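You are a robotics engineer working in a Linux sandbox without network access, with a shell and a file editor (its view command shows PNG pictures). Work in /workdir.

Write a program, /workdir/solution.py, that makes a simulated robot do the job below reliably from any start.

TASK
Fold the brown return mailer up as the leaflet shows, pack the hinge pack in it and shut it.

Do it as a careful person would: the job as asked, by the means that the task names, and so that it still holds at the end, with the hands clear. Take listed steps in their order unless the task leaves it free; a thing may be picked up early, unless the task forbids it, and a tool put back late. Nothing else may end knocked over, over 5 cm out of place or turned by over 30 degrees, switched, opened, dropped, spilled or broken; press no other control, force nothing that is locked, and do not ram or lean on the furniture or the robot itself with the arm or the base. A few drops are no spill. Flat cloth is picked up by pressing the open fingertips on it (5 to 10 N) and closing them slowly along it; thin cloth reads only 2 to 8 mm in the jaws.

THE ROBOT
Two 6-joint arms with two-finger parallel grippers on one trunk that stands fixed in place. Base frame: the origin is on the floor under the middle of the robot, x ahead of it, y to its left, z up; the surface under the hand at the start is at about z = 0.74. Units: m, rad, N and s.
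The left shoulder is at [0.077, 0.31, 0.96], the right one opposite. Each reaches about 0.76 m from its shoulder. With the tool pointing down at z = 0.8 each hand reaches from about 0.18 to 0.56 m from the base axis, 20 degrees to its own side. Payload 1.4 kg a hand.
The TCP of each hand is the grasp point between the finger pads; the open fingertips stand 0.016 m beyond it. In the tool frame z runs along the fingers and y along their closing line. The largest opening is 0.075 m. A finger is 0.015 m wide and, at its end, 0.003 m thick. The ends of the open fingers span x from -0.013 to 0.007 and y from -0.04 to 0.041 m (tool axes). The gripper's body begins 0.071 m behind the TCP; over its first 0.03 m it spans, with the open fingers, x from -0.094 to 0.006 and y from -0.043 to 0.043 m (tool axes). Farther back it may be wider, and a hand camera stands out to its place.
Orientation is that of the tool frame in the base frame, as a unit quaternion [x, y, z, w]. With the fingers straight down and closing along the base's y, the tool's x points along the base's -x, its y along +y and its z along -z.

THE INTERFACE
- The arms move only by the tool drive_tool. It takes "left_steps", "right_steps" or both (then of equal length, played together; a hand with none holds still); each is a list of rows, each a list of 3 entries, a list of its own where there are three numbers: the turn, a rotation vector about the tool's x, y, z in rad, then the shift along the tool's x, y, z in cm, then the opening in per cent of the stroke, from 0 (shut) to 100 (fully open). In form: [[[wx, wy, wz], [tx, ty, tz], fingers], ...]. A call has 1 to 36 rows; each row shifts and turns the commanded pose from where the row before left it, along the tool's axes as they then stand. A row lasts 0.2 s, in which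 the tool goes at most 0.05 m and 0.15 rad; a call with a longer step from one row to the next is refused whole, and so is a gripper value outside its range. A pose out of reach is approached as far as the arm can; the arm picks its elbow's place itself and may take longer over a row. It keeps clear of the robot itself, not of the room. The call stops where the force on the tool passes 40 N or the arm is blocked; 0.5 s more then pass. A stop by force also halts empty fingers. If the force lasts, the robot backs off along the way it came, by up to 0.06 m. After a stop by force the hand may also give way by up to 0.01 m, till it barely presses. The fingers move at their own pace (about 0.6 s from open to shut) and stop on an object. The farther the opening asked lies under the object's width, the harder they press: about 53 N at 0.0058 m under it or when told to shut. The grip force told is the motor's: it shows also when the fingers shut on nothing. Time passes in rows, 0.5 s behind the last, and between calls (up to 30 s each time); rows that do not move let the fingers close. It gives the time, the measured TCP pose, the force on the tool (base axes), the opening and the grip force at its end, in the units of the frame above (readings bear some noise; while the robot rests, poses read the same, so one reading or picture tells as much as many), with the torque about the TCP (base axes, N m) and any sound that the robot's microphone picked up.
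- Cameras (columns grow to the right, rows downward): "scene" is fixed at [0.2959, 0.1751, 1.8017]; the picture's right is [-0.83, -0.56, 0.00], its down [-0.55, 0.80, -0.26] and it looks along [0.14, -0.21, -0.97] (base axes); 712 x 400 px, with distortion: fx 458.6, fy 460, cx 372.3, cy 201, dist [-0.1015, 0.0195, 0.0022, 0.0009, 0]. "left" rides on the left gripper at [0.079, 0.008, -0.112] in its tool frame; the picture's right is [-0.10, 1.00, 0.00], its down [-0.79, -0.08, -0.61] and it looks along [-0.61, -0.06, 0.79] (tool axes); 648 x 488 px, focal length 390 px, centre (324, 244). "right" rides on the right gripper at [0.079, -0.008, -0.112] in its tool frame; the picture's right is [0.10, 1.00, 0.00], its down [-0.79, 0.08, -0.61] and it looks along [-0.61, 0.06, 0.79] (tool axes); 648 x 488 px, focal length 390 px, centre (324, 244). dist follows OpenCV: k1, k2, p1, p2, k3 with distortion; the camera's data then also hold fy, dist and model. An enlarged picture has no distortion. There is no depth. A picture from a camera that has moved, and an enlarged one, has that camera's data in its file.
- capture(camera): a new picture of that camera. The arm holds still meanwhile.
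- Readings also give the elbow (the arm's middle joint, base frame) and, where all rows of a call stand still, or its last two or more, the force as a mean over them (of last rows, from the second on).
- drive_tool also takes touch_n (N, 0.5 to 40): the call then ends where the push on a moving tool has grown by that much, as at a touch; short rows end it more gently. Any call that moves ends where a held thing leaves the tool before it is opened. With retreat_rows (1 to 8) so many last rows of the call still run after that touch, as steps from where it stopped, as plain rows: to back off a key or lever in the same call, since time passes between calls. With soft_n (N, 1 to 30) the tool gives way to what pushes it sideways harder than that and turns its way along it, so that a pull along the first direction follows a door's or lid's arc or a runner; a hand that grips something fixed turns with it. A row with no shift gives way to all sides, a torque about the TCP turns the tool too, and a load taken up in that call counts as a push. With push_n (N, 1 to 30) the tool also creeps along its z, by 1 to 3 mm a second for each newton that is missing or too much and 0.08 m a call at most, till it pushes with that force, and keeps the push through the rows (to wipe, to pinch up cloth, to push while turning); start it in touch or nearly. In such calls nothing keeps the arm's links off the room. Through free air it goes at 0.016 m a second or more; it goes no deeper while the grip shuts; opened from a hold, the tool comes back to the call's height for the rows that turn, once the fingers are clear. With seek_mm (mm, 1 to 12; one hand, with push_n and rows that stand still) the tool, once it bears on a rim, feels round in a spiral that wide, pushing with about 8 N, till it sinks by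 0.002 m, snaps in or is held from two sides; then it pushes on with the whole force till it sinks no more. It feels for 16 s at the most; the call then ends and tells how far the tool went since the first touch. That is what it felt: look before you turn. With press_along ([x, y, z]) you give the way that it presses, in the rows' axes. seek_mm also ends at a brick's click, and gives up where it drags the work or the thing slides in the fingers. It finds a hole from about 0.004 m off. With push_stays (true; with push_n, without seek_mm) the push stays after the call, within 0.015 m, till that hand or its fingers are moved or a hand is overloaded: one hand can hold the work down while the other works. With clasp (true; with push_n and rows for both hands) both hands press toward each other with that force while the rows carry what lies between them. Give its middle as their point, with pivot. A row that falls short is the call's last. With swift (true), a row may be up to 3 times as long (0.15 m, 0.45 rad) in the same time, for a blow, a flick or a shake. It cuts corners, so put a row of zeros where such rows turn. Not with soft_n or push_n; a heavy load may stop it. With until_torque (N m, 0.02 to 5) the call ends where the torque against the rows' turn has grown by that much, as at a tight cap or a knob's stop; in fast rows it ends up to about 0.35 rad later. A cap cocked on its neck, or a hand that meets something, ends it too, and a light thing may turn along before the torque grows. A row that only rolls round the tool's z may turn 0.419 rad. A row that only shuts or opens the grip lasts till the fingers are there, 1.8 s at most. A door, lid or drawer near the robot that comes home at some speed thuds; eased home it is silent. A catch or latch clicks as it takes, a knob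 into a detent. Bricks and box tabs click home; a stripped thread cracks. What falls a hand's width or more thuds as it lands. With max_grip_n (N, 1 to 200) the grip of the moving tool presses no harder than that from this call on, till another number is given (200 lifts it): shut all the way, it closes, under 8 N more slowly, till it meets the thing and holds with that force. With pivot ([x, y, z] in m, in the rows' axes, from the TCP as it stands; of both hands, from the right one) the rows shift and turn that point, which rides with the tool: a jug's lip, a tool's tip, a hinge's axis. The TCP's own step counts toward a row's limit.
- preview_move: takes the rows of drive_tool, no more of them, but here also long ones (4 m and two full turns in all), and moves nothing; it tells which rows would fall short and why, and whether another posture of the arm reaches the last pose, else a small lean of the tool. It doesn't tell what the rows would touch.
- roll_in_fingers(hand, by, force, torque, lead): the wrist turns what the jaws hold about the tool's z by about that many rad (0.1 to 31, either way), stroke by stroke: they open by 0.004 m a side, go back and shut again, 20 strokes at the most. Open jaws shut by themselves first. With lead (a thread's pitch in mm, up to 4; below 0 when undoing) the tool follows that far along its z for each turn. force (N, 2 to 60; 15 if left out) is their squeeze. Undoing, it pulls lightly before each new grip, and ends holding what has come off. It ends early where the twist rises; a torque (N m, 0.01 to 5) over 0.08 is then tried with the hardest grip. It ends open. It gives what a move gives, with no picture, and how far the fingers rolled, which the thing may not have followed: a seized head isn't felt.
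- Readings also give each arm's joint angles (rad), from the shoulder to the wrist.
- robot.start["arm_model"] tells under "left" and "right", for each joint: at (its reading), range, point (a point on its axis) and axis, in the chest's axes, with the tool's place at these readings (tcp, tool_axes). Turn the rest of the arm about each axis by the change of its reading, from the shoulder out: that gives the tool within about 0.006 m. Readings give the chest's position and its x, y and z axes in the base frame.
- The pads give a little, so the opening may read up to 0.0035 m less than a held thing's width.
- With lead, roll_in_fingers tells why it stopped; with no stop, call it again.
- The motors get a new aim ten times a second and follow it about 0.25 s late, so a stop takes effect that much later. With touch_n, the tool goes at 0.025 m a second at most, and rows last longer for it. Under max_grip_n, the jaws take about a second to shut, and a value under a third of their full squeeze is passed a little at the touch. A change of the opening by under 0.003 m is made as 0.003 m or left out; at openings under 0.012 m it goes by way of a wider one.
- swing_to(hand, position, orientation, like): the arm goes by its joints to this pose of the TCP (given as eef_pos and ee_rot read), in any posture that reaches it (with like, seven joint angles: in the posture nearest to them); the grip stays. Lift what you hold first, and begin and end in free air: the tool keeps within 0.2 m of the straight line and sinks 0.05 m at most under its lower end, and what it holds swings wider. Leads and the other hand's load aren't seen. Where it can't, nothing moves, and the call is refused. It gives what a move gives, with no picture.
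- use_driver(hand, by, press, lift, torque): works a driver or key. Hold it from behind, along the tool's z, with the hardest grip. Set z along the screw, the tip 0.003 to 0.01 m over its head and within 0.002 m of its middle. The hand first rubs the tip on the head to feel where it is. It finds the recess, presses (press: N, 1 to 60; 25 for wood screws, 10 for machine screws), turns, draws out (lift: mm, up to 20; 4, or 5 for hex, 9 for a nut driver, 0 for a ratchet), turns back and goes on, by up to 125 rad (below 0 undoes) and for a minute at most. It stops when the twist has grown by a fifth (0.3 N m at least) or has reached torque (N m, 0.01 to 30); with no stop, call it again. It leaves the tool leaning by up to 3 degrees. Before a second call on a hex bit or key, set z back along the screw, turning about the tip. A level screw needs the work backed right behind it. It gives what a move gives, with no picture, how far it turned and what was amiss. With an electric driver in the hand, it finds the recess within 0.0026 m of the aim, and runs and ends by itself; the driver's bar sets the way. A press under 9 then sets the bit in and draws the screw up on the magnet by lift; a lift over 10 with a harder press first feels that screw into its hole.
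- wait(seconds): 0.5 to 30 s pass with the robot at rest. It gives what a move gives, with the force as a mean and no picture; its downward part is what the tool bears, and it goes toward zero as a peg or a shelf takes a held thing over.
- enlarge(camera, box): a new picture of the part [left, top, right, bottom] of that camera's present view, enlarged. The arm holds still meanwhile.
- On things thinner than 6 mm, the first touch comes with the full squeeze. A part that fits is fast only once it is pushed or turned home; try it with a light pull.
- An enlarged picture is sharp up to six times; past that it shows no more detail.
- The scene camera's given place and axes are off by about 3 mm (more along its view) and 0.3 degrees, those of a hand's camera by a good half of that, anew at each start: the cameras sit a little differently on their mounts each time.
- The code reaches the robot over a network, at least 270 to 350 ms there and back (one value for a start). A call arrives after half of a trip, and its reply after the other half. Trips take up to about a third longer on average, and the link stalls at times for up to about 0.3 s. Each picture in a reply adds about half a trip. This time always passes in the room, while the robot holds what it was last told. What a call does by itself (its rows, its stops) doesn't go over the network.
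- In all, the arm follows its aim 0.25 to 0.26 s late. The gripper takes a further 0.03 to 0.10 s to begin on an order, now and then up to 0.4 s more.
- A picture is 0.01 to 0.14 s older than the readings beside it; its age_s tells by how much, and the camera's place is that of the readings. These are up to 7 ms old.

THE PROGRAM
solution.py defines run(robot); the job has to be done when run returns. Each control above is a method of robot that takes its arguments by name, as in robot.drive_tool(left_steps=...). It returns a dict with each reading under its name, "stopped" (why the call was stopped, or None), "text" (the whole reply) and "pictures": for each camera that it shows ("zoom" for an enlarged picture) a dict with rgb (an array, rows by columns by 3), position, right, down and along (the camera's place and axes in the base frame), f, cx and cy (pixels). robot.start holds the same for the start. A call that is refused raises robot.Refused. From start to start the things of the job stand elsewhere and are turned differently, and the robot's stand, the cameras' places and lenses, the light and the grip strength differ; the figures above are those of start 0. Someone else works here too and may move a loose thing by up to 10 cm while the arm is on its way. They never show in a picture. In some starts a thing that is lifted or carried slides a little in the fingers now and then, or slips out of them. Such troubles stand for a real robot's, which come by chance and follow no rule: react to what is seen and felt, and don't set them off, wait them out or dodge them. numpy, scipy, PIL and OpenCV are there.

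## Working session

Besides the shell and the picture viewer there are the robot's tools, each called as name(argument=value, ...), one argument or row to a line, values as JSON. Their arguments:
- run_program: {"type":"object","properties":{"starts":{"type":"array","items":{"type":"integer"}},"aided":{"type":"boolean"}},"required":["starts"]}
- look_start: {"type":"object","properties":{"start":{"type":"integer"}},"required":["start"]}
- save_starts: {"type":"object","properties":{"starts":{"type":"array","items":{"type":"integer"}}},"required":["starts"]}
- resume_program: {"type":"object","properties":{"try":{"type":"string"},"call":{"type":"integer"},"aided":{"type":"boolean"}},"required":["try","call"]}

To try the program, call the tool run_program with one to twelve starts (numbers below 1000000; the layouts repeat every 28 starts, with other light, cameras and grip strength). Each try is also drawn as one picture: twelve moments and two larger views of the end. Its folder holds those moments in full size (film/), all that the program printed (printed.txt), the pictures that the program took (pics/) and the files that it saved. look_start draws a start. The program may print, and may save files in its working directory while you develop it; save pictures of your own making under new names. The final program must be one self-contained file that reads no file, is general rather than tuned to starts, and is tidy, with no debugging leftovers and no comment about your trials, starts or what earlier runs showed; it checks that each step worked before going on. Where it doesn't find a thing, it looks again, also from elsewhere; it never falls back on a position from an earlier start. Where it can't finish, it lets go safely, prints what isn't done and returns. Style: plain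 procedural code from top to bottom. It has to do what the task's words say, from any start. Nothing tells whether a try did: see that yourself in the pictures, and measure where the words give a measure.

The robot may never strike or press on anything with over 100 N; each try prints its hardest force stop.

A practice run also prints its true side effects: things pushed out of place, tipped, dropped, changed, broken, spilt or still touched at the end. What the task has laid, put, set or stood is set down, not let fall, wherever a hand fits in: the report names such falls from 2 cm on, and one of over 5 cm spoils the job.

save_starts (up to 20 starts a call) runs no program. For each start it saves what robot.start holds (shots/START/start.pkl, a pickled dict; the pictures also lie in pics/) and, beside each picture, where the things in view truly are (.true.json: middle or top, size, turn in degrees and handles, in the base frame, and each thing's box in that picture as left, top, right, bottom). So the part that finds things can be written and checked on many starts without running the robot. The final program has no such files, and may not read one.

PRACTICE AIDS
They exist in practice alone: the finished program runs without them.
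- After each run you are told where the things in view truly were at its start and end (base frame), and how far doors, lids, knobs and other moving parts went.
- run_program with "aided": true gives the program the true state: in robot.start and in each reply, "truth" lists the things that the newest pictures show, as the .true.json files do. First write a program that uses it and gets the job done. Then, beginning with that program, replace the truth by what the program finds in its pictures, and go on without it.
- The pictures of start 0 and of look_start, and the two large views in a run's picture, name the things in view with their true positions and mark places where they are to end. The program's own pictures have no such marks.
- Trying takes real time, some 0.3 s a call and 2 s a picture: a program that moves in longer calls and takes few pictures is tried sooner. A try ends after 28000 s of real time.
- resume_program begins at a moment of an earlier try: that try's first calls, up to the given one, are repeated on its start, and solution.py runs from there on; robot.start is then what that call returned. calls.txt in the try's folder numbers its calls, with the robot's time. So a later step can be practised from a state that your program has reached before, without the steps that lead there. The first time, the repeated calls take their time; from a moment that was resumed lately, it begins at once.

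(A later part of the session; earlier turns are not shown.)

```bash
cd /workdir; cat w/src/a_base.py; cat w/src/g_run.py
```

```text
"""Folds the return mailer as the leaflet shows, packs the hinge pack in it and shuts it.

Places on the mailer are given in mm in its own frame: the origin lies under the middle of the base,
x points to the right wall and y to the lid. Angles are in degrees, except those of the joints.
"""
from contextlib import suppress
from functools import partial
from itertools import product
from types import SimpleNamespace

import cv2
import numpy as np
from scipy.ndimage import map_coordinates
from scipy.spatial.distance import cdist
from scipy.spatial.transform import Rotation

TABLE = 0.74
UP = np.array([0, 0, 1.0])
SIDE = {"left": 1.0, "right": -1.0}
OTHER = {"left": "right", "right": "left"}
SHOULDER = {hand: np.array([0.06, 0.3 * side, 0.96]) for hand, side in SIDE.items()}
STROKE = 0.075
TIP = np.array([0, 0, 0.016])
WRIST = np.array([-0.0438, 0, -0.1666])
CAMERA = np.array([0.079, 0, -0.112])
KNUCKLE = np.array([-0.094, 0, -0.071])
# Balls that cover the hand: their middles in the tool frame and their radii.
HAND = np.array([(0, 0.015, 0.005, 0.015), (0, -0.015, 0.005, 0.015), (0, 0, -0.035, 0.035), (0, 0, -0.095, 0.04),
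                 (-0.06, 0, -0.1, 0.04), (*CAMERA, 0.03), (*WRIST, 0.045)])
UPPER, FORE, FORE_OFFSET, LINK = 0.264, 0.2522, 0.24, 0.0737
LOW = np.array([-2.583, -1.536, 0.33, -1.536, 0.035, -2.059])
HIGH = np.array([3.019, 2.059, 3.054, 1.536, 3.107, 2.059])
STIFFNESS = np.array([80, 80, 80, 10, 10, 10.0])
MOST_LEAD = np.array([10, 10, 8, 3.5, 3.5, 1.2]) / STIFFNESS
CARD = 0.0028
CREASE = 2.75  # N m per rad and per metre of crease


class Trouble(Exception):
    """A step did not come out as it should."""


# ---------------------------------------------------------------- geometry

def vec(*numbers):
    return np.array(numbers, float)


def unit(v):
    return v / np.linalg.norm(v)


def flat(v):
    return v * vec(1, 1, 0)


def rot(v):
    return cv2.Rodrigues(np.asarray(v, float))[0]


def turn(axis, degrees):
    return rot(axis * np.radians(degrees))


def sin(degrees):
    return np.sin(np.radians(degrees))


def cos(degrees):
    return np.cos(np.radians(degrees))


def wrapped(degrees):
    return (degrees + 180) % 360 - 180


def azimuth(v):
    return np.degrees(np.arctan2(v[1], v[0]))


def heading(degrees):
    return vec(cos(degrees), sin(degrees), 0)


def between(rows, count):
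    """The rows of a table with evenly spaced ones put in, so many steps from each to the next."""
    rows = np.array(rows, float)
    return [a + (b - a) * i / count for a, b in zip(rows, rows[1:]) for i in range(count)] + [rows[-1]]


def tool(along, closing):
    """Tool axes with the fingers along one direction and the closing line as near another as may be."""
    z = unit(along)
    y = unit(closing - z * (closing @ z))
    return np.stack([np.cross(y, z), y, z], 1)


def finned(along, fin):
    """Tool axes with the fingers along one direction and their broad backs toward another."""
    return tool(along, np.cross(fin, along))


def leaning(lean):
    """Direction of fingers that point down while the hand leans by a level vector of degrees."""
    return rot(np.radians(np.cross(UP, lean))) @ -UP


def fingertip(R, side, opening):
    """The tool point at the inner edge of the fingertip that lies toward a direction."""
    return TIP + vec(0, np.sign(R[:, 1] @ side) * opening / 2, 0)


# ---------------------------------------------------------------- the arms

def link_axes(yaw, pitch):
    """Axes of a link that is pitched from the vertical in the arm's plane; z runs along it."""
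    return rot(UP * yaw) @ rot(vec(0, pitch, 0))


def forward(hand, q):
    s = SIDE[hand]
    yaw = -s * q[0]
    last = link_axes(yaw, q[1] + q[2] + q[3])
    wrist = (SHOULDER[hand] + 0.02 * heading(np.degrees(yaw)) + UPPER * link_axes(yaw, q[1])[:, 2]
             + FORE * link_axes(yaw, q[1] + q[2] - FORE_OFFSET)[:, 2] + LINK * last[:, 2])
    R = last @ rot(vec(-s * (q[4] - np.pi / 2), 0, 0)) @ rot(vec(0, 0, -s * q[5]))
    return wrist - R @ WRIST, R


def inverse(hand, p, R):
    """Joint angles for a TCP pose, and how far they stay from their limits (negative: out of reach)."""
    s = SIDE[hand]
    v = p + R @ WRIST - SHOULDER[hand]
    yaw = np.arctan2(v[1], v[0])
    z = rot(-UP * yaw) @ R[:, 2]
    pitch = np.arctan2(z[0], z[2]) % (2 * np.pi)
    swing = np.arcsin(np.clip(-z[1], -1, 1))
    M = (link_axes(yaw, pitch) @ rot(vec(swing, 0, 0))).T @ R
    out, high = np.hypot(v[0], v[1]) - 0.02 - LINK * np.sin(pitch), v[2] - LINK * np.cos(pitch)
    span = np.hypot(out, high)
    bend = np.arccos(np.clip((span ** 2 - UPPER ** 2 - FORE ** 2) / (2 * UPPER * FORE), -1, 1))
    shoulder = np.arctan2(out, high) - np.arctan2(FORE * np.sin(bend), UPPER + FORE * np.cos(bend))
    elbow = bend + FORE_OFFSET
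    q = vec(-s * yaw, shoulder, elbow, pitch - shoulder - elbow, np.pi / 2 - s * swing, -s * np.arctan2(M[1, 0], M[0, 0]))
    return q, min((q - LOW).min(), (HIGH - q).min(), (UPPER + FORE - span) * 10)


def jacobian(hand, q, point=TIP):
    """How a point of the tool and the tool's axes move with each joint."""
    p, R = forward(hand, q)
    columns = []
    for step in np.eye(6) * 1e-5:
        p1, R1 = forward(hand, q + step)
        columns.append(np.r_[p1 - p + (R1 - R) @ point, Rotation.from_matrix(R1 @ R.T).as_rotvec()] / 1e-5)
    return np.array(columns).T


def off_trunk(p, R):
    """How far the wrist and the camera keep from the robot's front or flank."""
    return min(max(x - 0.172, abs(y) - 0.48) - size for point, size in ((WRIST, 0.04), (CAMERA, 0.025)) for x, y, _ in [p + R @ point])


def margin(hand, P, R):
    """How well the arm reaches a pose of the fingertips."""
    return min(inverse(hand, P - R @ TIP, R)[1], off_trunk(P - R @ TIP, R) * 10)


def read_pose(bot, hand):
    return np.array(bot.reply[hand + "_eef_pos"]), Rotation.from_quat(bot.reply[hand + "_ee_rot"]).as_matrix()


def joints(bot, hand):
    return inverse(hand, *read_pose(bot, hand))[0]


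def true_pose(hand, q, offset):
    """The TCP's pose, given the offsets of the six joints and the shift and turn of the shoulder."""
    (p, R), Q = forward(hand, q + offset[:6]), rot(offset[9:])
    return SHOULDER[hand] + offset[6:9] + Q @ (p - SHOULDER[hand]), Q @ R


def where(bot, hand, point=TIP):
    """Calibrated place of a tool point, and the tool's axes."""
    p, R = true_pose(hand, joints(bot, hand), bot.offset[hand])
    return p + R @ point, R


def gap(bot, hand):
    return bot.reply[hand + "_finger_gap"]


def aim_at(hand, q, opening=None):
    return (*forward(hand, np.clip(q, LOW + 0.02, HIGH - 0.02)), opening)


def goal(bot, hand, P, R, opening=None, force=None, moment=None, point=TIP):
    """The aim that brings a tool point to P while the soft arm exerts a force and a moment there."""
    offset = bot.offset[hand]
    Q = rot(-offset[9:])
    q, room = inverse(hand, SHOULDER[hand] + Q @ (P - R @ point - SHOULDER[hand] - offset[6:9]), Q @ R)
    if room < -0.06:
        raise Trouble(f"the {hand} hand can't reach {np.round(P, 2)}")
    wrench = np.r_[np.zeros(3) if force is None else force, np.zeros(3) if moment is None else moment]
    if wrench.any():
        q = q + jacobian(hand, q, point).T @ wrench / STIFFNESS
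    return aim_at(hand, q - offset[:6], opening)


def shifted(bot, hand, shift=np.zeros(3), opening=None):
    p, R = bot.aim[hand]
    return p + shift, R, opening


def slack(bot, hand, shift=np.zeros(3), opening=None):
    """The aim that lets the hand's push go, shifted."""
    p, R = read_pose(bot, hand)
    return p + shift, R, opening


def swung(bot, hand, end):
    """A path by the joints from the present aim to another. It doesn't dip, and arches over the mailer if need be."""
    q0, q1 = inverse(hand, *bot.aim[hand])[0], inverse(hand, *end[:2])[0]
    floor, card = min(bot.aim[hand][0][2], end[0][2]), raised_card(bot.box)

    def arch(rise, count):
        poses = [forward(hand, q0 + (q1 - q0) * t - vec(0, rise, 0, 0, 0, 0) * min(1, 5 * t, 5 - 5 * t)) for t in np.arange(1, count) / count]
        return [(p + UP * max(0, floor - p[2]), R, end[2]) for p, R in poses]

    def crowding(rise):
        clear = [(cdist(p + HAND[:, :3] @ R.T, card) - HAND[:, 3:]).min(initial=1) for p, R, _ in arch(rise, 20)]
        return np.mean(np.minimum(np.array(clear) - 0.025, 0) ** 2) + 2e-5 * rise

    rise = min(np.arange(0, 0.7, 0.1), key=crowding)
    return arch(rise, max(int(np.abs(q1 - q0).max() / 0.25) + 1, 10 * (rise > 0))) + [end]


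def rows_for(bot, hand, path, step, swing):
    p0, R0 = bot.aim[hand]
    rows = []
    for p1, R1, opening in path:
        p1, R1, _ = aim_at(hand, inverse(hand, p1 + vec(max(0, -off_trunk(p1, R1)), 0, 0), R1)[0])
        if opening is not None:
            bot.opening[hand] = float(np.clip(opening / STROKE * 100, 0, 100))
        spin = Rotation.from_matrix(R0.T @ R1).as_rotvec()
        count = int(max(1, np.ceil(np.linalg.norm(p1 - p0) / step), np.ceil(np.linalg.norm(spin) / swing)))
        for i in range(count):
            shift = (R0 @ rot(spin * i / count)).T @ (p1 - p0) / count
            rows.append([(spin / count).tolist(), (shift * 100).tolist(), bot.opening[hand]])
        p0, R0 = p1, R1
    bot.aim[hand] = p0, R0
    return rows


def drive(bot, paths, step=0.04, swing=0.13, **options):
    """Plays paths of aims (place, axes, opening), given by hand, together; False where they ended because a hold was lost."""
    rows = {hand: rows_for(bot, hand, path, step, swing) for hand, path in paths.items()}
    count = max(len(r) for r in rows.values())
    bot.parked -= set(paths)
    for hand in rows:
        rows[hand] += [[[0, 0, 0], [0, 0, 0], bot.opening[hand]]] * (count - len(rows[hand]))
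    idle = {hand: (read_pose(bot, hand), [(*bot.aim[hand], None)]) for hand in SIDE if hand not in paths}
    for i in range(0, count, 36):
        bot.reply = bot.robot.drive_tool(**{hand + "_steps": r[i:i + 36] for hand, r in rows.items()}, **options)
        text = bot.reply["text"]
        bot.clicks += text.count("click")
        if bot.reply["stopped"] or "out of reach" in text:
            bot.aim.update({hand: read_pose(bot, hand) for hand in rows})
            if "now the measured one" in text:
                bot.aim.update({hand: stood for hand, (stood, _) in idle.items()})
            if "left the tool" not in text:
                raise Trouble("a move was cut short")
            for hand in idle.keys() - bot.parked:
                move(bot, hand, idle[hand][1], step=0.015)
            return False
    return True


def move(bot, hand, path, **options):
    drive(bot, {hand: path}, **options)


def trace(bot, paths, steady=None):
    """Takes the fingertips through poses (place, axes, opening and any force foreseen), given by hand, against whatever resists.

    After each step the joints are aimed further by what they have fallen short. A steady hand keeps its place.
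    Gives how far the fingertips strayed at each step.
    """
    count = max(len(path) for path in paths.values())
    if steady:
        paths = {**paths, steady: [(*where(bot, steady), None)] * count}
    lead = {hand: inverse(hand, *bot.aim[hand])[0] - joints(bot, hand) for hand in paths}
    aimed, strayed = lambda hand, *pose: inverse(hand, *goal(bot, hand, *pose)[:2])[0], []
    for i in range(count):
        drive(bot, {hand: [aim_at(hand, aimed(hand, *path[i]) + lead[hand], path[i][2])] for hand, path in paths.items()}, step=0.015, swing=0.1)
        for hand, path in paths.items():
            lead[hand] = np.clip(lead[hand] + 0.8 * (aimed(hand, *path[i][:2]) - joints(bot, hand)), -MOST_LEAD, MOST_LEAD)
        strayed.append(max(np.linalg.norm(where(bot, hand)[0] - path[i][0]) for hand, path in paths.items()))
    return strayed


def settle(bot, hand, P, R):
    """In free air, takes out what the joints' friction leaves of the way to a pose."""
    for _ in range(3):
        if np.linalg.norm(P - where(bot, hand)[0]) < 0.0015:
            break
        trace(bot, {hand: [(P, R, None)]})


def come_to(bot, hand, P, R, opening, *detour):
    """Swings the hand to P plus the first of some shifts, and goes on by the others to P."""
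    move(bot, hand, swung(bot, hand, goal(bot, hand, P + detour[0], R, opening))
         + [goal(bot, hand, P + shift, R) for shift in detour[1:]] + [goal(bot, hand, P, R)], step=0.03)
    settle(bot, hand, P, R)


def withdraw(bot, hand, away=None):
    """Draws the hand off by a shift, or else back along its fingers."""
    away = -0.06 * read_pose(bot, hand)[1][:, 2] if away is None else away
    move(bot, hand, [slack(bot, hand), slack(bot, hand, away)], step=0.025)


def hidden(hand, P, R, eye):
    """How much of the working area an arm hides from a place."""
    q = inverse(hand, P - R @ TIP, R)[0]
    elbow = SHOULDER[hand] + UPPER * link_axes(-SIDE[hand] * q[0], q[1])[:, 2]
    arm = np.array(between([SHOULDER[hand], elbow, *(P + (point - TIP) @ R.T for point in (WRIST * 1.45, TIP, CAMERA))], 6)) - eye
    rays = np.array([unit(vec(x, y, TABLE) - eye) for x, y in product(np.arange(0.28, 0.69, 0.04), np.arange(-0.34, 0.25, 0.04))])
    return (np.linalg.norm(np.cross(rays[:, None], arm), axis=2).min(1) < 0.05).mean()


def parking(hand, eye):
    """A pose beside the work in which the arm hides little of it."""
    poses = [(vec(0.29, 0.4 * SIDE[hand], 0.92), finned(-UP, heading(0)))]
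    poses += [(SHOULDER[hand] + radius * heading(way * SIDE[hand]) - 0.02 * UP, finned(-UP, heading(way * SIDE[hand])))
              for way, radius in product((45, 60, 75, 90), (0.3, 0.35, 0.4))]
    return min((pose for pose in poses if margin(hand, *pose) > 0),
               key=lambda pose: hidden(hand, *pose, eye) + 0.2 * np.linalg.norm(pose[0] - poses[0][0]))


def park(bot, *hands):
    """Takes hands out of the way, and aims them there outright, since steps add up their errors."""
    for _ in range(3):
        if drive(bot, {hand: swung(bot, hand, goal(bot, hand, *bot.parking[hand])) for hand in hands}):
            break
    for hand in hands:
        p, R = bot.aim[hand]
        bot.reply = bot.robot.swing_to(hand=hand, position=p.tolist(), orientation=Rotation.from_matrix(R).as_quat().tolist())
    bot.parked |= set(hands)


def wait(bot, seconds):
    bot.reply = bot.robot.wait(seconds=seconds)




# ---------------------------------------------------------------- the job

def find_things(bot):
    park(bot, *SIDE)
    survey(bot)
    bot.box = discover(bot, spot_blank, "blank")
    calibrate(bot, 6, 0.08)
    find_pack(bot)
    map_room(bot)


def make_ready(bot):
    set_pack_aside(bot)
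    bot.box = discover(bot, spot_blank, "blank")
    slide_blank(bot)
    calibrate(bot, 7, 0.05)
    set_pack_aside(bot)
    if off_sweep(bot.pack) < -0.02:
        raise Trouble("no room is found for the hinge pack")


def clear_hands(bot):
    """Sets down what is held, lets go and parks the hands."""
    for hand in ("left", "right", "left"):
        if hand in bot.parked:
            continue
        if gap(bot, hand) > 0.045 and bot.reply[hand + "_grip_force"] > 15:
            with suppress(Trouble):
                move(bot, hand, [slack(bot, hand, UP * (TABLE + 0.01 - where(bot, hand)[0][2]))], step=0.01, touch_n=8)
        with suppress(Trouble):
            let_go(bot, hand)


STEPS = (("find the mailer and the hinge pack", find_things),
         ("lay the blank ready", make_ready),
         ("raise the front and the back wall", raise_walls),
         ("fold the left ears and side wall", partial(close_end, hand="left")),
         ("fold the right ears and side wall", partial(close_end, hand="right")),
         ("pack the hinge pack", stow_pack),
         ("fold the right wing", partial(fold_wing, hand="right")),
         ("fold the left wing", partial(fold_wing, hand="left")),
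         ("fold the flap", crease_flap),
         ("shut the lid", shut_lid))


def begin(robot):
    bot = SimpleNamespace(robot=robot, reply=robot.start, box=None, rim=(0.15, -0.6, 0.45), clicks=0, parked=set(), rounds=[],
                          opening=dict.fromkeys(SIDE, 100.0), offset=dict.fromkeys(SIDE, np.zeros(12)),
                          mount=dict.fromkeys((*SIDE, "scene"), np.zeros(6)))
    bot.aim = {hand: read_pose(bot, hand) for hand in SIDE}
    bot.scene = view_of(bot, "scene", robot.start["pictures"]["scene"])
    bot.parking = {hand: parking(hand, bot.scene.place) for hand in SIDE}
    return bot


def attempt(bot, name, step):
    for _ in range(4):
        try:
            step(bot)
            return True
        except (Trouble, bot.robot.Refused) as trouble:
            print(f"Trying to {name}: {trouble}.")
            clear_hands(bot)
    return False


def run(robot):
    bot = begin(robot)
    for done, (name, step) in enumerate(STEPS):
        if not attempt(bot, name, step):
            print("Not done:", "; ".join(name for name, _ in STEPS[done:]))
            return
    print("The mailer is folded, packed and shut.")
```

```bash
cd /workdir; cat w/src/b_see.py; cat w/src/c_find.py
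```

```text
# ---------------------------------------------------------------- the things' shapes

def mailer_panels():
    """For each panel: its parent, a point and the direction of its crease, and its outline in the flat blank."""
    panels = {"base": (None, None, None, [(-93, -54), (93, -54), (93, 54), (-93, 54)]),
              "front": ("base", (0, -54), (-1, 0), [(-90.5, -54), (-90.5, -107), (90.5, -107), (90.5, -54)]),
              "back": ("base", (0, 54), (1, 0), [(-90.5, 54), (90.5, 54), (90.5, 107), (-90.5, 107)]),
              "lid": ("back", (0, 107.1), (1, 0), [(-83, 107), (83, 107), (83, 212), (-83, 212)]),
              "flap": ("lid", (0, 211.5), (1, 0), [(-78, 212), (78, 212), (78, 239), (72, 254), (56, 260.6),
                                                   (-56, 260.6), (-72, 254), (-78, 239)])}
    ear = [(90.5, 57), (138, 57), (140.5, 60), (140.5, 88), (116, 103), (90.5, 105)]
    wing = [(83, 110.5), (96, 114), (108, 124), (119, 139), (127, 153.5), (127, 191), (83, 206)]
    for hand, side in SIDE.items():
        for name, parent, x, outline in (
                ("front ear", "front", 90, [(x, -y) for x, y in ear]), ("back ear", "back", 90, ear), ("wing", "lid", 82, wing),
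                ("outer", "base", 93.3, [(93.3, -55.8), (146.3, -55.8), (146.3, 55.8), (93.3, 55.8)]),
                ("top", hand + " outer", 146.3, [(146.3, -51.5), (153.3, -51.3), (153.3, 51.3), (146.3, 51.5)]),
                ("inner", hand + " top", 153.3, [(153.3, -51.3), (205.2, -48.6), (205.2, 48.6), (153.3, 51.3)])):
            panels[hand + " " + name] = parent, (-side * x, 0), (0, side), [(-side * x, y) for x, y in outline]
    return panels


MAILER = SimpleNamespace(panels=mailer_panels(), thickness=CARD)
PACK = SimpleNamespace(panels={"pack": (None, None, None, [(-50, -26), (50, -26), (50, 26), (-50, 26)])}, thickness=0.026)


def placed(shape, x, y, yaw):
    return SimpleNamespace(shape=shape, origin=vec(x, y, TABLE), axes=turn(UP, yaw), angles={})


def yaw_of(thing):
    return azimuth(thing.axes[:, 0])


def spot(thing, x, y, z=0.0):
    """The place of a point given in mm in a thing's frame."""
    return thing.origin + thing.axes @ vec(x, y, z) / 1000


def corners(thing):
    """The corners of each panel, on both of its faces."""
    frames, found = {}, {}
    for name, (parent, point, axis, outline) in thing.shape.panels.items():
        R, p = frames.get(parent, (thing.axes, thing.origin))
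        if name in thing.angles:
            hinge, Q = vec(*point, CARD * 500) / 1000, turn(vec(*axis, 0), thing.angles[name])
            R, p = R @ Q, p + R @ (hinge - Q @ hinge)
        frames[name] = R, p
        found[name] = p + vec(*[(x / 1000, y / 1000, z) for z in (0, thing.shape.thickness) for x, y in outline]) @ R.T
    return found


def raised_card(box):
    """Points all over those parts of the mailer that stand up from the table."""
    faces = [points[:len(points) // 2] for points in corners(box).values()] if box else []
    points = vec(*[a + (b - a) * t for face in faces for a, b in product(face, face) for t in (0.1, 0.3, 0.5)]).reshape(-1, 3)
    return points[points[:, 2] > TABLE + 0.02]


def nudged(thing, change, loose=()):
    """A copy of a thing, shifted (m), turned (rad) and with its loose creases bent (degrees) by a list of numbers."""
    angles = {**thing.angles, **{name: thing.angles.get(name, 0) + more for name, more in zip(loose, change[6:])}}
    return SimpleNamespace(shape=thing.shape, origin=thing.origin + change[:3], axes=rot(change[3:6]) @ thing.axes, angles=angles)


# ---------------------------------------------------------------- seeing

def view_of(bot, camera, picture):
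    """A picture's redness and yellowness, which tell card, wood and grey apart in any light, and where it was taken from."""
    logs = np.log(cv2.GaussianBlur(picture["rgb"].astype(np.float32), (0, 0), 1.0) + 4)
    view = SimpleNamespace(camera=camera, red=logs[..., 0] - logs[..., 1], yellow=logs[..., 0] - logs[..., 2], light=logs[..., 1],
                           burnt=logs[..., 0] > np.log(255), f=picture["f"], centre=vec(picture["cx"], picture["cy"]), place=vec(*picture["position"]),
                           axes=np.stack([picture["right"], picture["down"], picture["along"]], 1))
    if camera in SIDE:
        p, R = read_pose(bot, camera)
        view.joints, view.place, view.axes = joints(bot, camera), R.T @ (view.place - p), R.T @ view.axes
    return view


def lens(view, offset, mount):
    """A view's calibrated projection: from places to pixels and depths."""
    p, R = true_pose(view.camera, view.joints, offset[view.camera]) if view.camera in SIDE else (np.zeros(3), np.eye(3))
    place, axes = p + R @ (view.place + mount[view.camera][:3]), R @ rot(mount[view.camera][3:]) @ view.axes

    def project(points):
        seen = (points - place) @ axes
        return view.centre + view.f * seen[..., :2] / np.maximum(seen[..., 2:], 0.01), seen[..., 2]
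    return project


def scene_view(bot, centre, radius):
    """An enlarged picture of what lies within a radius of a place."""
    pixel, depth = lens(bot.scene, bot.offset, bot.mount)(centre)
    low, high = (np.clip(pixel + sign * radius * bot.scene.f / depth, 0, bot.scene.red.shape[::-1]) for sign in (-1, 1))
    return view_of(bot, "scene", bot.robot.enlarge(camera="scene", box=[int(n) for n in (*low, *high)])["pictures"]["zoom"])


def hand_view(bot, hand):
    return view_of(bot, hand, bot.robot.capture(camera=hand)["pictures"][hand])


def sampled(image, pixels):
    return map_coordinates(image, [pixels[..., 1] - 0.5, pixels[..., 0] - 0.5], order=1, cval=np.nan)


def main_tint(red, yellow):
    """Redness and yellowness of what most of some pixels show."""
    near = np.abs(yellow - np.nanpercentile(yellow, 55)) < 0.06
    return np.median(red[near]), np.median(yellow[near])


def silhouette(view, project, thing):
    """The pixels that a thing covers, and each panel's outline as numbers of its corners."""
    mask, outlines, first = np.zeros(view.red.shape, np.uint8), [], 0
    for points in corners(thing).values():
        pixels, depth = project(points)
        if depth.min() > 0.02:
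            hull = cv2.convexHull(pixels.astype(np.float32), returnPoints=False)[:, 0]
            cv2.fillConvexPoly(mask, np.int32((pixels[hull] - 0.5) * 16), 1, shift=4)
            outlines.append(first + hull)
        first += len(points)
    return mask, outlines


def likeness(view, mask, shape):
    """For each pixel 1 where it has the shape's colour or the gloom of the box's inside, 0 on the table, and no number on anything else."""
    away = cv2.distanceTransform(1 - mask, cv2.DIST_L2, 3)
    around = (away > 6) & (away < 70)
    if min(around.sum(), mask.sum()) < 100:
        return np.full(mask.shape, np.nan)
    red, yellow = main_tint(view.red[around], view.yellow[around])
    if shape is PACK:
        return np.clip((yellow - view.yellow) / 0.2, 0, 1)
    if view.burnt[around].mean() > 0.3:
        red, yellow = main_tint(view.red[mask > 0], view.yellow[mask > 0]) - vec(0.06, 0.1)
    foreign = ((view.yellow < yellow - 0.12) & ~view.burnt) | ((cv2.blur(view.red, (5, 5)) > red + 0.125) & (away > 8))
    gloom = np.maximum(0, np.percentile(view.light[around], 80) - view.light - 0.7)
    return np.where(cv2.dilate(np.uint8(foreign), np.ones((5, 5))), np.nan, np.clip((view.red - red) / 0.056 + 2 * gloom, -0.3, 1.5))


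def find_edges(view, project, thing, reach):
    """Looks for the thing's silhouette within some metres of where it should be; shadows and the floor may veil it."""
    mask, outlines = silhouette(view, project, thing)
    points = np.concatenate(list(corners(thing).values()))
    pixels, depth = project(points)
    samples = [(a, b, t) for hull in outlines for a, b in zip(hull, np.roll(hull, -1))
               for count in [int(min(np.linalg.norm(points[b] - points[a]) / 0.005, np.linalg.norm(pixels[b] - pixels[a]) / 4))]
               for t in (np.arange(count) + 0.5) / max(count, 1)]
    a, b, t = (np.array(column) for column in zip(*samples or [(0, 1, 0.5)]))
    at, deep = project(points[a] + (points[b] - points[a]) * t[:, None])
    normal = (pixels[b] - pixels[a])[:, ::-1] * vec(1, -1)
    normal /= np.linalg.norm(normal, axis=1, keepdims=True)
    across = lambda image, steps: sampled(image, at[:, None] + steps[:, None] * normal[:, None])
    free = across(mask.astype(np.float32), vec(1.5, 3, 6)).sum(1) < 0.3
    span = max(3, int(reach * view.f / max(np.median(deep), 0.1)))
    steps = np.arange(-span - 4, span + 4.1, 0.5)
    profile = across(likeness(view, mask, thing.shape), steps)
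    drop = sum(profile[:, 8 - k:len(steps) - 8 - k] - profile[:, 8 + k:len(steps) - 8 + k] for k in (2, 4, 6, 8)) / 4
    best = (np.nan_to_num(drop) - 0.15 * np.abs(steps[8:-8]) / span).argmax(1)
    hit = free & (np.nan_to_num(drop[np.arange(len(best)), best]) > 0.4)
    in_sight = free & np.isfinite(drop[:, 2 * span])
    veiled = in_sight & ~hit & (profile[:, 2 * span + 8:].min(1) > 0.5)
    return SimpleNamespace(a=a[hit], b=b[hit], t=t[hit, None], normal=normal[hit], pixels=(at + steps[8:-8][best, None] * normal)[hit],
                           expected=in_sight.sum() - 0.6 * veiled.sum())


def misfit(project, points, edges):
    """How many pixels a thing's outline lies off the edges that were found."""
    pixels = project(points[edges.a] + (points[edges.b] - points[edges.a]) * edges.t)[0]
    return ((pixels - edges.pixels) * edges.normal).sum(1)


def solve(residuals, x, spread, scale):
    """Robust least squares over numbers that are expected near zero; gives them and their uncertainty."""
    for _ in range(5):
        r = residuals(x)
        J = np.stack([residuals(x + step) - r for step in np.diag(spread) * 0.01], 1) * 100
        weight = 0.15 / (1 + (r / scale) ** 2)
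        covariance = np.linalg.inv(J.T * weight @ J + np.eye(len(x)))
        x = x - spread * (covariance @ (J.T @ (weight * r) + x / spread))
    return x, spread * np.sqrt(np.diag(covariance))


def fit(bot, views, thing, spread, loose=(), reach=0.02):
    """Fits a thing's pose and its loose creases to its silhouette in some views."""
    lenses = [lens(view, bot.offset, bot.mount) for view in views]
    change = np.zeros(len(spread))

    def residuals(change):
        points = np.concatenate(list(corners(nudged(thing, change, loose)).values()))
        return np.concatenate([misfit(project, points, found) for project, found in zip(lenses, edges)])

    for near in np.geomspace(reach, 0.003, 5):
        edges = [find_edges(view, project, nudged(thing, change, loose), near) for view, project in zip(views, lenses)]
        change, doubt = solve(residuals, change, spread, near * 350)
    agreeing = (np.abs(residuals(change)) < 4).sum()
    return SimpleNamespace(thing=nudged(thing, change, loose), doubt=doubt, edges=edges, agreeing=agreeing,
                           share=agreeing / max(sum(found.expected for found in edges), 1))


def roughly(bot, views, thing, loose, far):
    """Shifts, turns and bends a thing, from near or far, till it covers the most of what has its colour."""
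    lenses = [lens(view, bot.offset, bot.mount) for view in views]
    masks = lambda trial: [silhouette(view, project, trial)[0] for view, project in zip(views, lenses)]
    scores = [np.nan_to_num(np.clip(likeness(view, mask, thing.shape), 0, 1) - 0.5) for view, mask in zip(views, masks(thing))]
    covered = lambda trial: sum(score[mask > 0].sum() / score.size for score, mask in zip(scores, masks(trial)))
    if far:
        thing = max((nudged(thing, vec(x, y, 0, 0, 0, 10 * yaw)) for x, y, yaw in product(np.linspace(-0.1, 0.1, 9), repeat=3)), key=covered)
    steps = [step for step in np.diag(np.r_[0.004, 0.004, 0, 0, 0, 0.03, [4] * len(loose)]) if step.any()]
    for size in (4, 2, 1):
        for _ in range(25):
            best = max((nudged(thing, sign * size * step, loose) for step in steps for sign in (-1, 1)), key=covered)
            if covered(best) < covered(thing) + size * 5e-5:
                break
            thing = best
    return thing


LYING = vec(0.03, 0.03, 1e-5, 1e-5, 1e-5, 0.2)
FLOATING = vec(0.03, 0.03, 0.02, 0.08, 0.08, 0.1)
CELL = 0.004
MAP_X, MAP_Y = np.arange(0.1, 0.86, CELL), np.arange(-0.66, 0.56, CELL)


def top_view(bot, view, height):
    """Maps of how much redder and yellower than the table a view shows a level plane."""
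    places = np.stack(np.broadcast_arrays(MAP_X[:, None], MAP_Y, TABLE + height), -1)
    pixels, depth = lens(view, bot.offset, bot.mount)(places)
    red, yellow = (np.where(depth > 0.02, sampled(image, pixels), np.nan) for image in (view.red, view.yellow))
    middle = (np.abs(places[..., 0] - 0.52) < 0.2) & (np.abs(places[..., 1] + 0.12) < 0.35)
    tint = main_tint(red[middle], yellow[middle])
    return red - tint[0], yellow - tint[1]


def search(score, shape, band, yaws):
    """The pose at which a flat shape covers the most of a map's score, and a band round it the least."""
    half = int(np.abs([panel[3][i] for panel in shape.panels.values() for i in range(len(panel[3]))]).max() / 1000 / CELL * 1.15) + band
    padded, best = np.pad(np.float32(score), half), (-np.inf, None)
    for yaw in yaws:
        inside = np.zeros((2 * half + 1,) * 2, np.uint8)
        for points in corners(placed(shape, 0, 0, yaw)).values():
            cv2.fillConvexPoly(inside, cv2.convexHull(np.int32(np.round(points[:, 1::-1] / CELL) + half)), 1)
        around = cv2.dilate(inside, np.ones((2 * band + 1,) * 2)) - inside
        _, value, _, (j, i) = cv2.minMaxLoc(cv2.matchTemplate(padded, np.float32(inside / inside.sum() - around / around.sum()), cv2.TM_CCORR))
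        if value > best[0]:
            best = value, placed(shape, MAP_X[i], MAP_Y[j], yaw)
    return best


def is_wood(red, yellow):
    return (red > -0.055) & (red < 0.028) & (yellow > -0.13) & (yellow < 0.09)


def is_card(red, yellow):
    return (red >= 0.028) & (red < 0.09) & (yellow > 0.04)


def spot_blank(bot, view):
    red, yellow = top_view(bot, view, CARD)
    value, blank = search((1.0 * (red >= 0.028) - is_wood(red, yellow)) * (MAP_Y < bot.rim[2]), MAILER, 5, range(0, 360, 4))
    found = fit(bot, [view], blank, LYING if view.camera == "scene" else FLOATING)
    return blank if value > 0.6 and found.share > 0.65 and found.agreeing > 50 else None


def spot_pack(bot, view):
    """The pack is a patch of white with a blue stripe, with the table all round it."""
    red, yellow = top_view(bot, view, PACK.thickness * 0.8)
    blue = cv2.boxFilter(np.float32(yellow < -0.42), -1, (21, 21))
    score = np.where(yellow < -0.12, np.where(blue > 0.02, 1.0, 0.3), np.isnan(yellow) * 0.3)
    value, pack = search(score, PACK, 5, range(0, 180, 6))
    return pack if value > 0.55 else None




def apart(thing, other):
    """How far a thing's middle or its ends lie from those of another."""
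    return max(np.linalg.norm(spot(thing, x, 0) - spot(other, x, 0)) for x in (-50, 50))


def lookouts(hand, target, count, height):
    """Poses above some height, as unlike each other as may be, from which a hand's camera sees a place."""
    poses = []
    for lean, toward, fin, distance in product((0, 20, 40, 55), range(0, 360, 45), range(0, 360, 30), (0.24, 0.32, 0.4)):
        R = finned(leaning(lean * heading(toward)), heading(fin))
        p = target - R @ (CAMERA + distance * vec(-0.45, 0, 0.89))
        parts = p + np.array([TIP, CAMERA * 1.25, KNUCKLE, WRIST]) @ R.T
        clear = parts[:, 2].min() > TABLE + height and parts[:, 0].max() < 0.6 and (parts[:, 1] * SIDE[hand]).min() > -0.2
        if clear and margin(hand, parts[0], R) > 0.2:
            poses.append((inverse(hand, p, R)[0], parts[0], R))
    chosen = poses[:1]
    while 0 < len(chosen) < count:
        chosen.append(max(poses, key=lambda pose: min(np.linalg.norm(pose[0] - other[0]) for other in chosen)))
    return [pose[1:] for pose in chosen]


def hand_views(bot, hand, target, count, height):
    views = []
    for P, R in lookouts(hand, target, count, height):
        move(bot, hand, swung(bot, hand, goal(bot, hand, P, R, 0)))
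        views.append(hand_view(bot, hand))
    park(bot, hand)
    return views


def slant_view(bot, hand, place, way):
    """A picture that looks down at a slant, from the side of a place that lies toward a direction."""
    move(bot, hand, swung(bot, hand, goal(bot, hand, place, finned(leaning(10 * way), -way), STROKE)))
    view = hand_view(bot, hand)
    park(bot, hand)
    return view


def discover(bot, spotter, name):
    """Searches the table for a thing, from above and then with the hands' cameras."""
    view = scene_view(bot, vec(0.5, -0.05, TABLE), 0.5)
    thing = spotter(bot, view)
    for hand in sorted(bot.parked):
        for view in hand_views(bot, hand, vec(0.52, 0.1 * SIDE[hand], TABLE), 3, 0.22) if thing is None else ():
            thing = thing or spotter(bot, view)
    if thing is None:
        raise Trouble(f"the {name} can't be seen")
    return thing


def best_fit(bot, views, loose, far):
    """Shadows on the table pass for card, so the mailer is fitted from several first guesses."""
    bent = [name for name in loose if abs(bot.box.angles.get(name, 0)) > 8]

    def worth(found):
        surprise = (apart(found.thing, bot.box) / 0.02) ** 2 + sum((found.thing.angles[name] / 3) ** 2 for name in loose if name not in bent)
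        return found.share ** 2 * found.agreeing / (1 + surprise) ** 0.35

    guesses = [roughly(bot, views, bot.box, loose, far)]
    if not far:
        guesses += [roughly(bot, views, nudged(bot.box, np.r_[np.zeros(6), [more] * len(bent)], bent), (), far)
                    for more in ((-14, -7, 0, 7, 14) if bent else (0,))] + [bot.box]
    return max((fit(bot, views, guess, np.r_[LYING, [10] * len(loose)], loose, 0.012) for guess in guesses), key=worth)


def look(bot, *loose, views=()):
    """Measures the mailer's pose and some of its creases, with the free hands' cameras too if the view from above won't do."""
    views = [*views, scene_view(bot, spot(bot.box, 0, 40, 40), 0.3)]
    for hand in sorted(bot.parked) + [None]:
        for far in (False, True):
            found = best_fit(bot, views, loose, far)
            if found.share > (0.7 if len(views) == 1 else 0.62) and found.doubt[:2].max() < 0.0028:
                bot.box = found.thing
                return bot.box
        views += hand_views(bot, hand, spot(bot.box, 0, 0, 30), 1, 0.24) if hand else []
    raise Trouble("the mailer doesn't look as it should")


def adjust(bot, rounds):
    """Solves for the arms' offsets and the cameras' mounts that best explain all views of the lying blank."""
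    def unpack(x):
        return dict(zip(SIDE, x[:24].reshape(2, 12))), dict(zip((*SIDE, "scene"), x[24:42].reshape(3, 6)))

    def residuals(x):
        offset, mount = unpack(x)
        return 0.3 * np.concatenate([misfit(lens(view, offset, mount), points, edges)
                                     for (blank, sights), change in zip(rounds, x[42:].reshape(-1, 6))
                                     for points in [np.concatenate(list(corners(nudged(blank, change)).values()))]
                                     for view, edges in sights])

    spread = np.r_[np.repeat([0.03, 0.03, 0.005, 0.012] * 2 + [0.002, 0.0035] * 2 + [0.004, 0.005], 3), np.tile(LYING, len(rounds))]
    x = np.zeros(len(spread))
    for scale in (10, 1):
        x = solve(residuals, x, spread, scale)[0]
    bot.offset, bot.mount = unpack(x)
    return nudged(rounds[-1][0], x[-6:])


def calibrate(bot, count, height):
    """Learns how the arms and the cameras stand off their readings, from pictures of the blank."""
    blank = look(bot)
    views = [view for hand in SIDE for view in hand_views(bot, hand, spot(blank, 0, 40), count, height)]
    if apart(look(bot), blank) > 0.002:
        raise Trouble("the blank has been moved")
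    views.append(scene_view(bot, spot(blank, 0, 40, 40), 0.3))
    for reach in (0.04, 0.02, 0.01):
        fits = [fit(bot, [view], bot.box, FLOATING, reach=reach) for view in views]
        sights = [(view, found.edges[0]) for view, found in zip(views, fits) if found.share > 0.7 and found.agreeing > 40]
        if any(sum(view.camera == hand for view, _ in sights) < 2 for hand in SIDE):
            raise Trouble("the hands' cameras don't make out the blank")
        bot.box = adjust(bot, bot.rounds + [(blank, sights)])
    bot.rounds.append((blank, sights))


def survey(bot):
    """Finds the table's front, right and left rim; gives a map of what is grey on it."""
    red, yellow = top_view(bot, scene_view(bot, vec(0.5, -0.05, TABLE), 0.6), 0)
    wood, card, grey = is_wood(red, yellow), is_card(red, yellow), yellow <= -0.13
    top = 1.0 * wood - (np.isfinite(red) & ~wood & ~card & ~grey)
    beside = top[np.abs(MAP_X - 0.55) < 0.25].sum(0) < 5
    right, left = MAP_Y[beside & (MAP_Y < -0.4)].max(initial=-0.6), MAP_Y[beside & (MAP_Y > 0.15)].min(initial=0.45)
    before = top[:, (MAP_Y > right + 0.02) & (MAP_Y < left - 0.02)].sum(1) < 5
    bot.rim = MAP_X[before & (MAP_X < 0.31)].max(initial=0.15), right, left
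    return grey


def map_room(bot):
    """Maps how far each place lies from what stands at the back of the table."""
    places = MAP_X[:, None] + 1j * MAP_Y
    taken = survey(bot) & (places.real > 0.63) & (inland(bot, places) > 0.02) & (off_pack(bot.pack, places) > 0.035)
    bot.room = cv2.distanceTransform(1 - cv2.morphologyEx(np.uint8(taken), cv2.MORPH_OPEN, np.ones((4, 4))), cv2.DIST_L2, 5) * CELL


def planar(point):
    """Places on the table are x + iy."""
    return point[..., 0] + 1j * point[..., 1]


def spatial(place, height):
    return vec(place.real, place.imag, TABLE + height)


def inland(bot, places):
    front, right, left = bot.rim
    return np.minimum(places.real - front, np.minimum(places.imag - right, left - places.imag))


def room_at(bot, places):
    return map_coordinates(bot.room, [(places.real - MAP_X[0]) / CELL, (places.imag - MAP_Y[0]) / CELL], order=0, mode="nearest")


def off_pack(pack, places):
    local = (places - planar(pack.origin)) / planar(pack.axes[:, 0])
    return np.hypot(np.maximum(np.abs(local.real) - 0.05, 0), np.maximum(np.abs(local.imag) - 0.026, 0))
```

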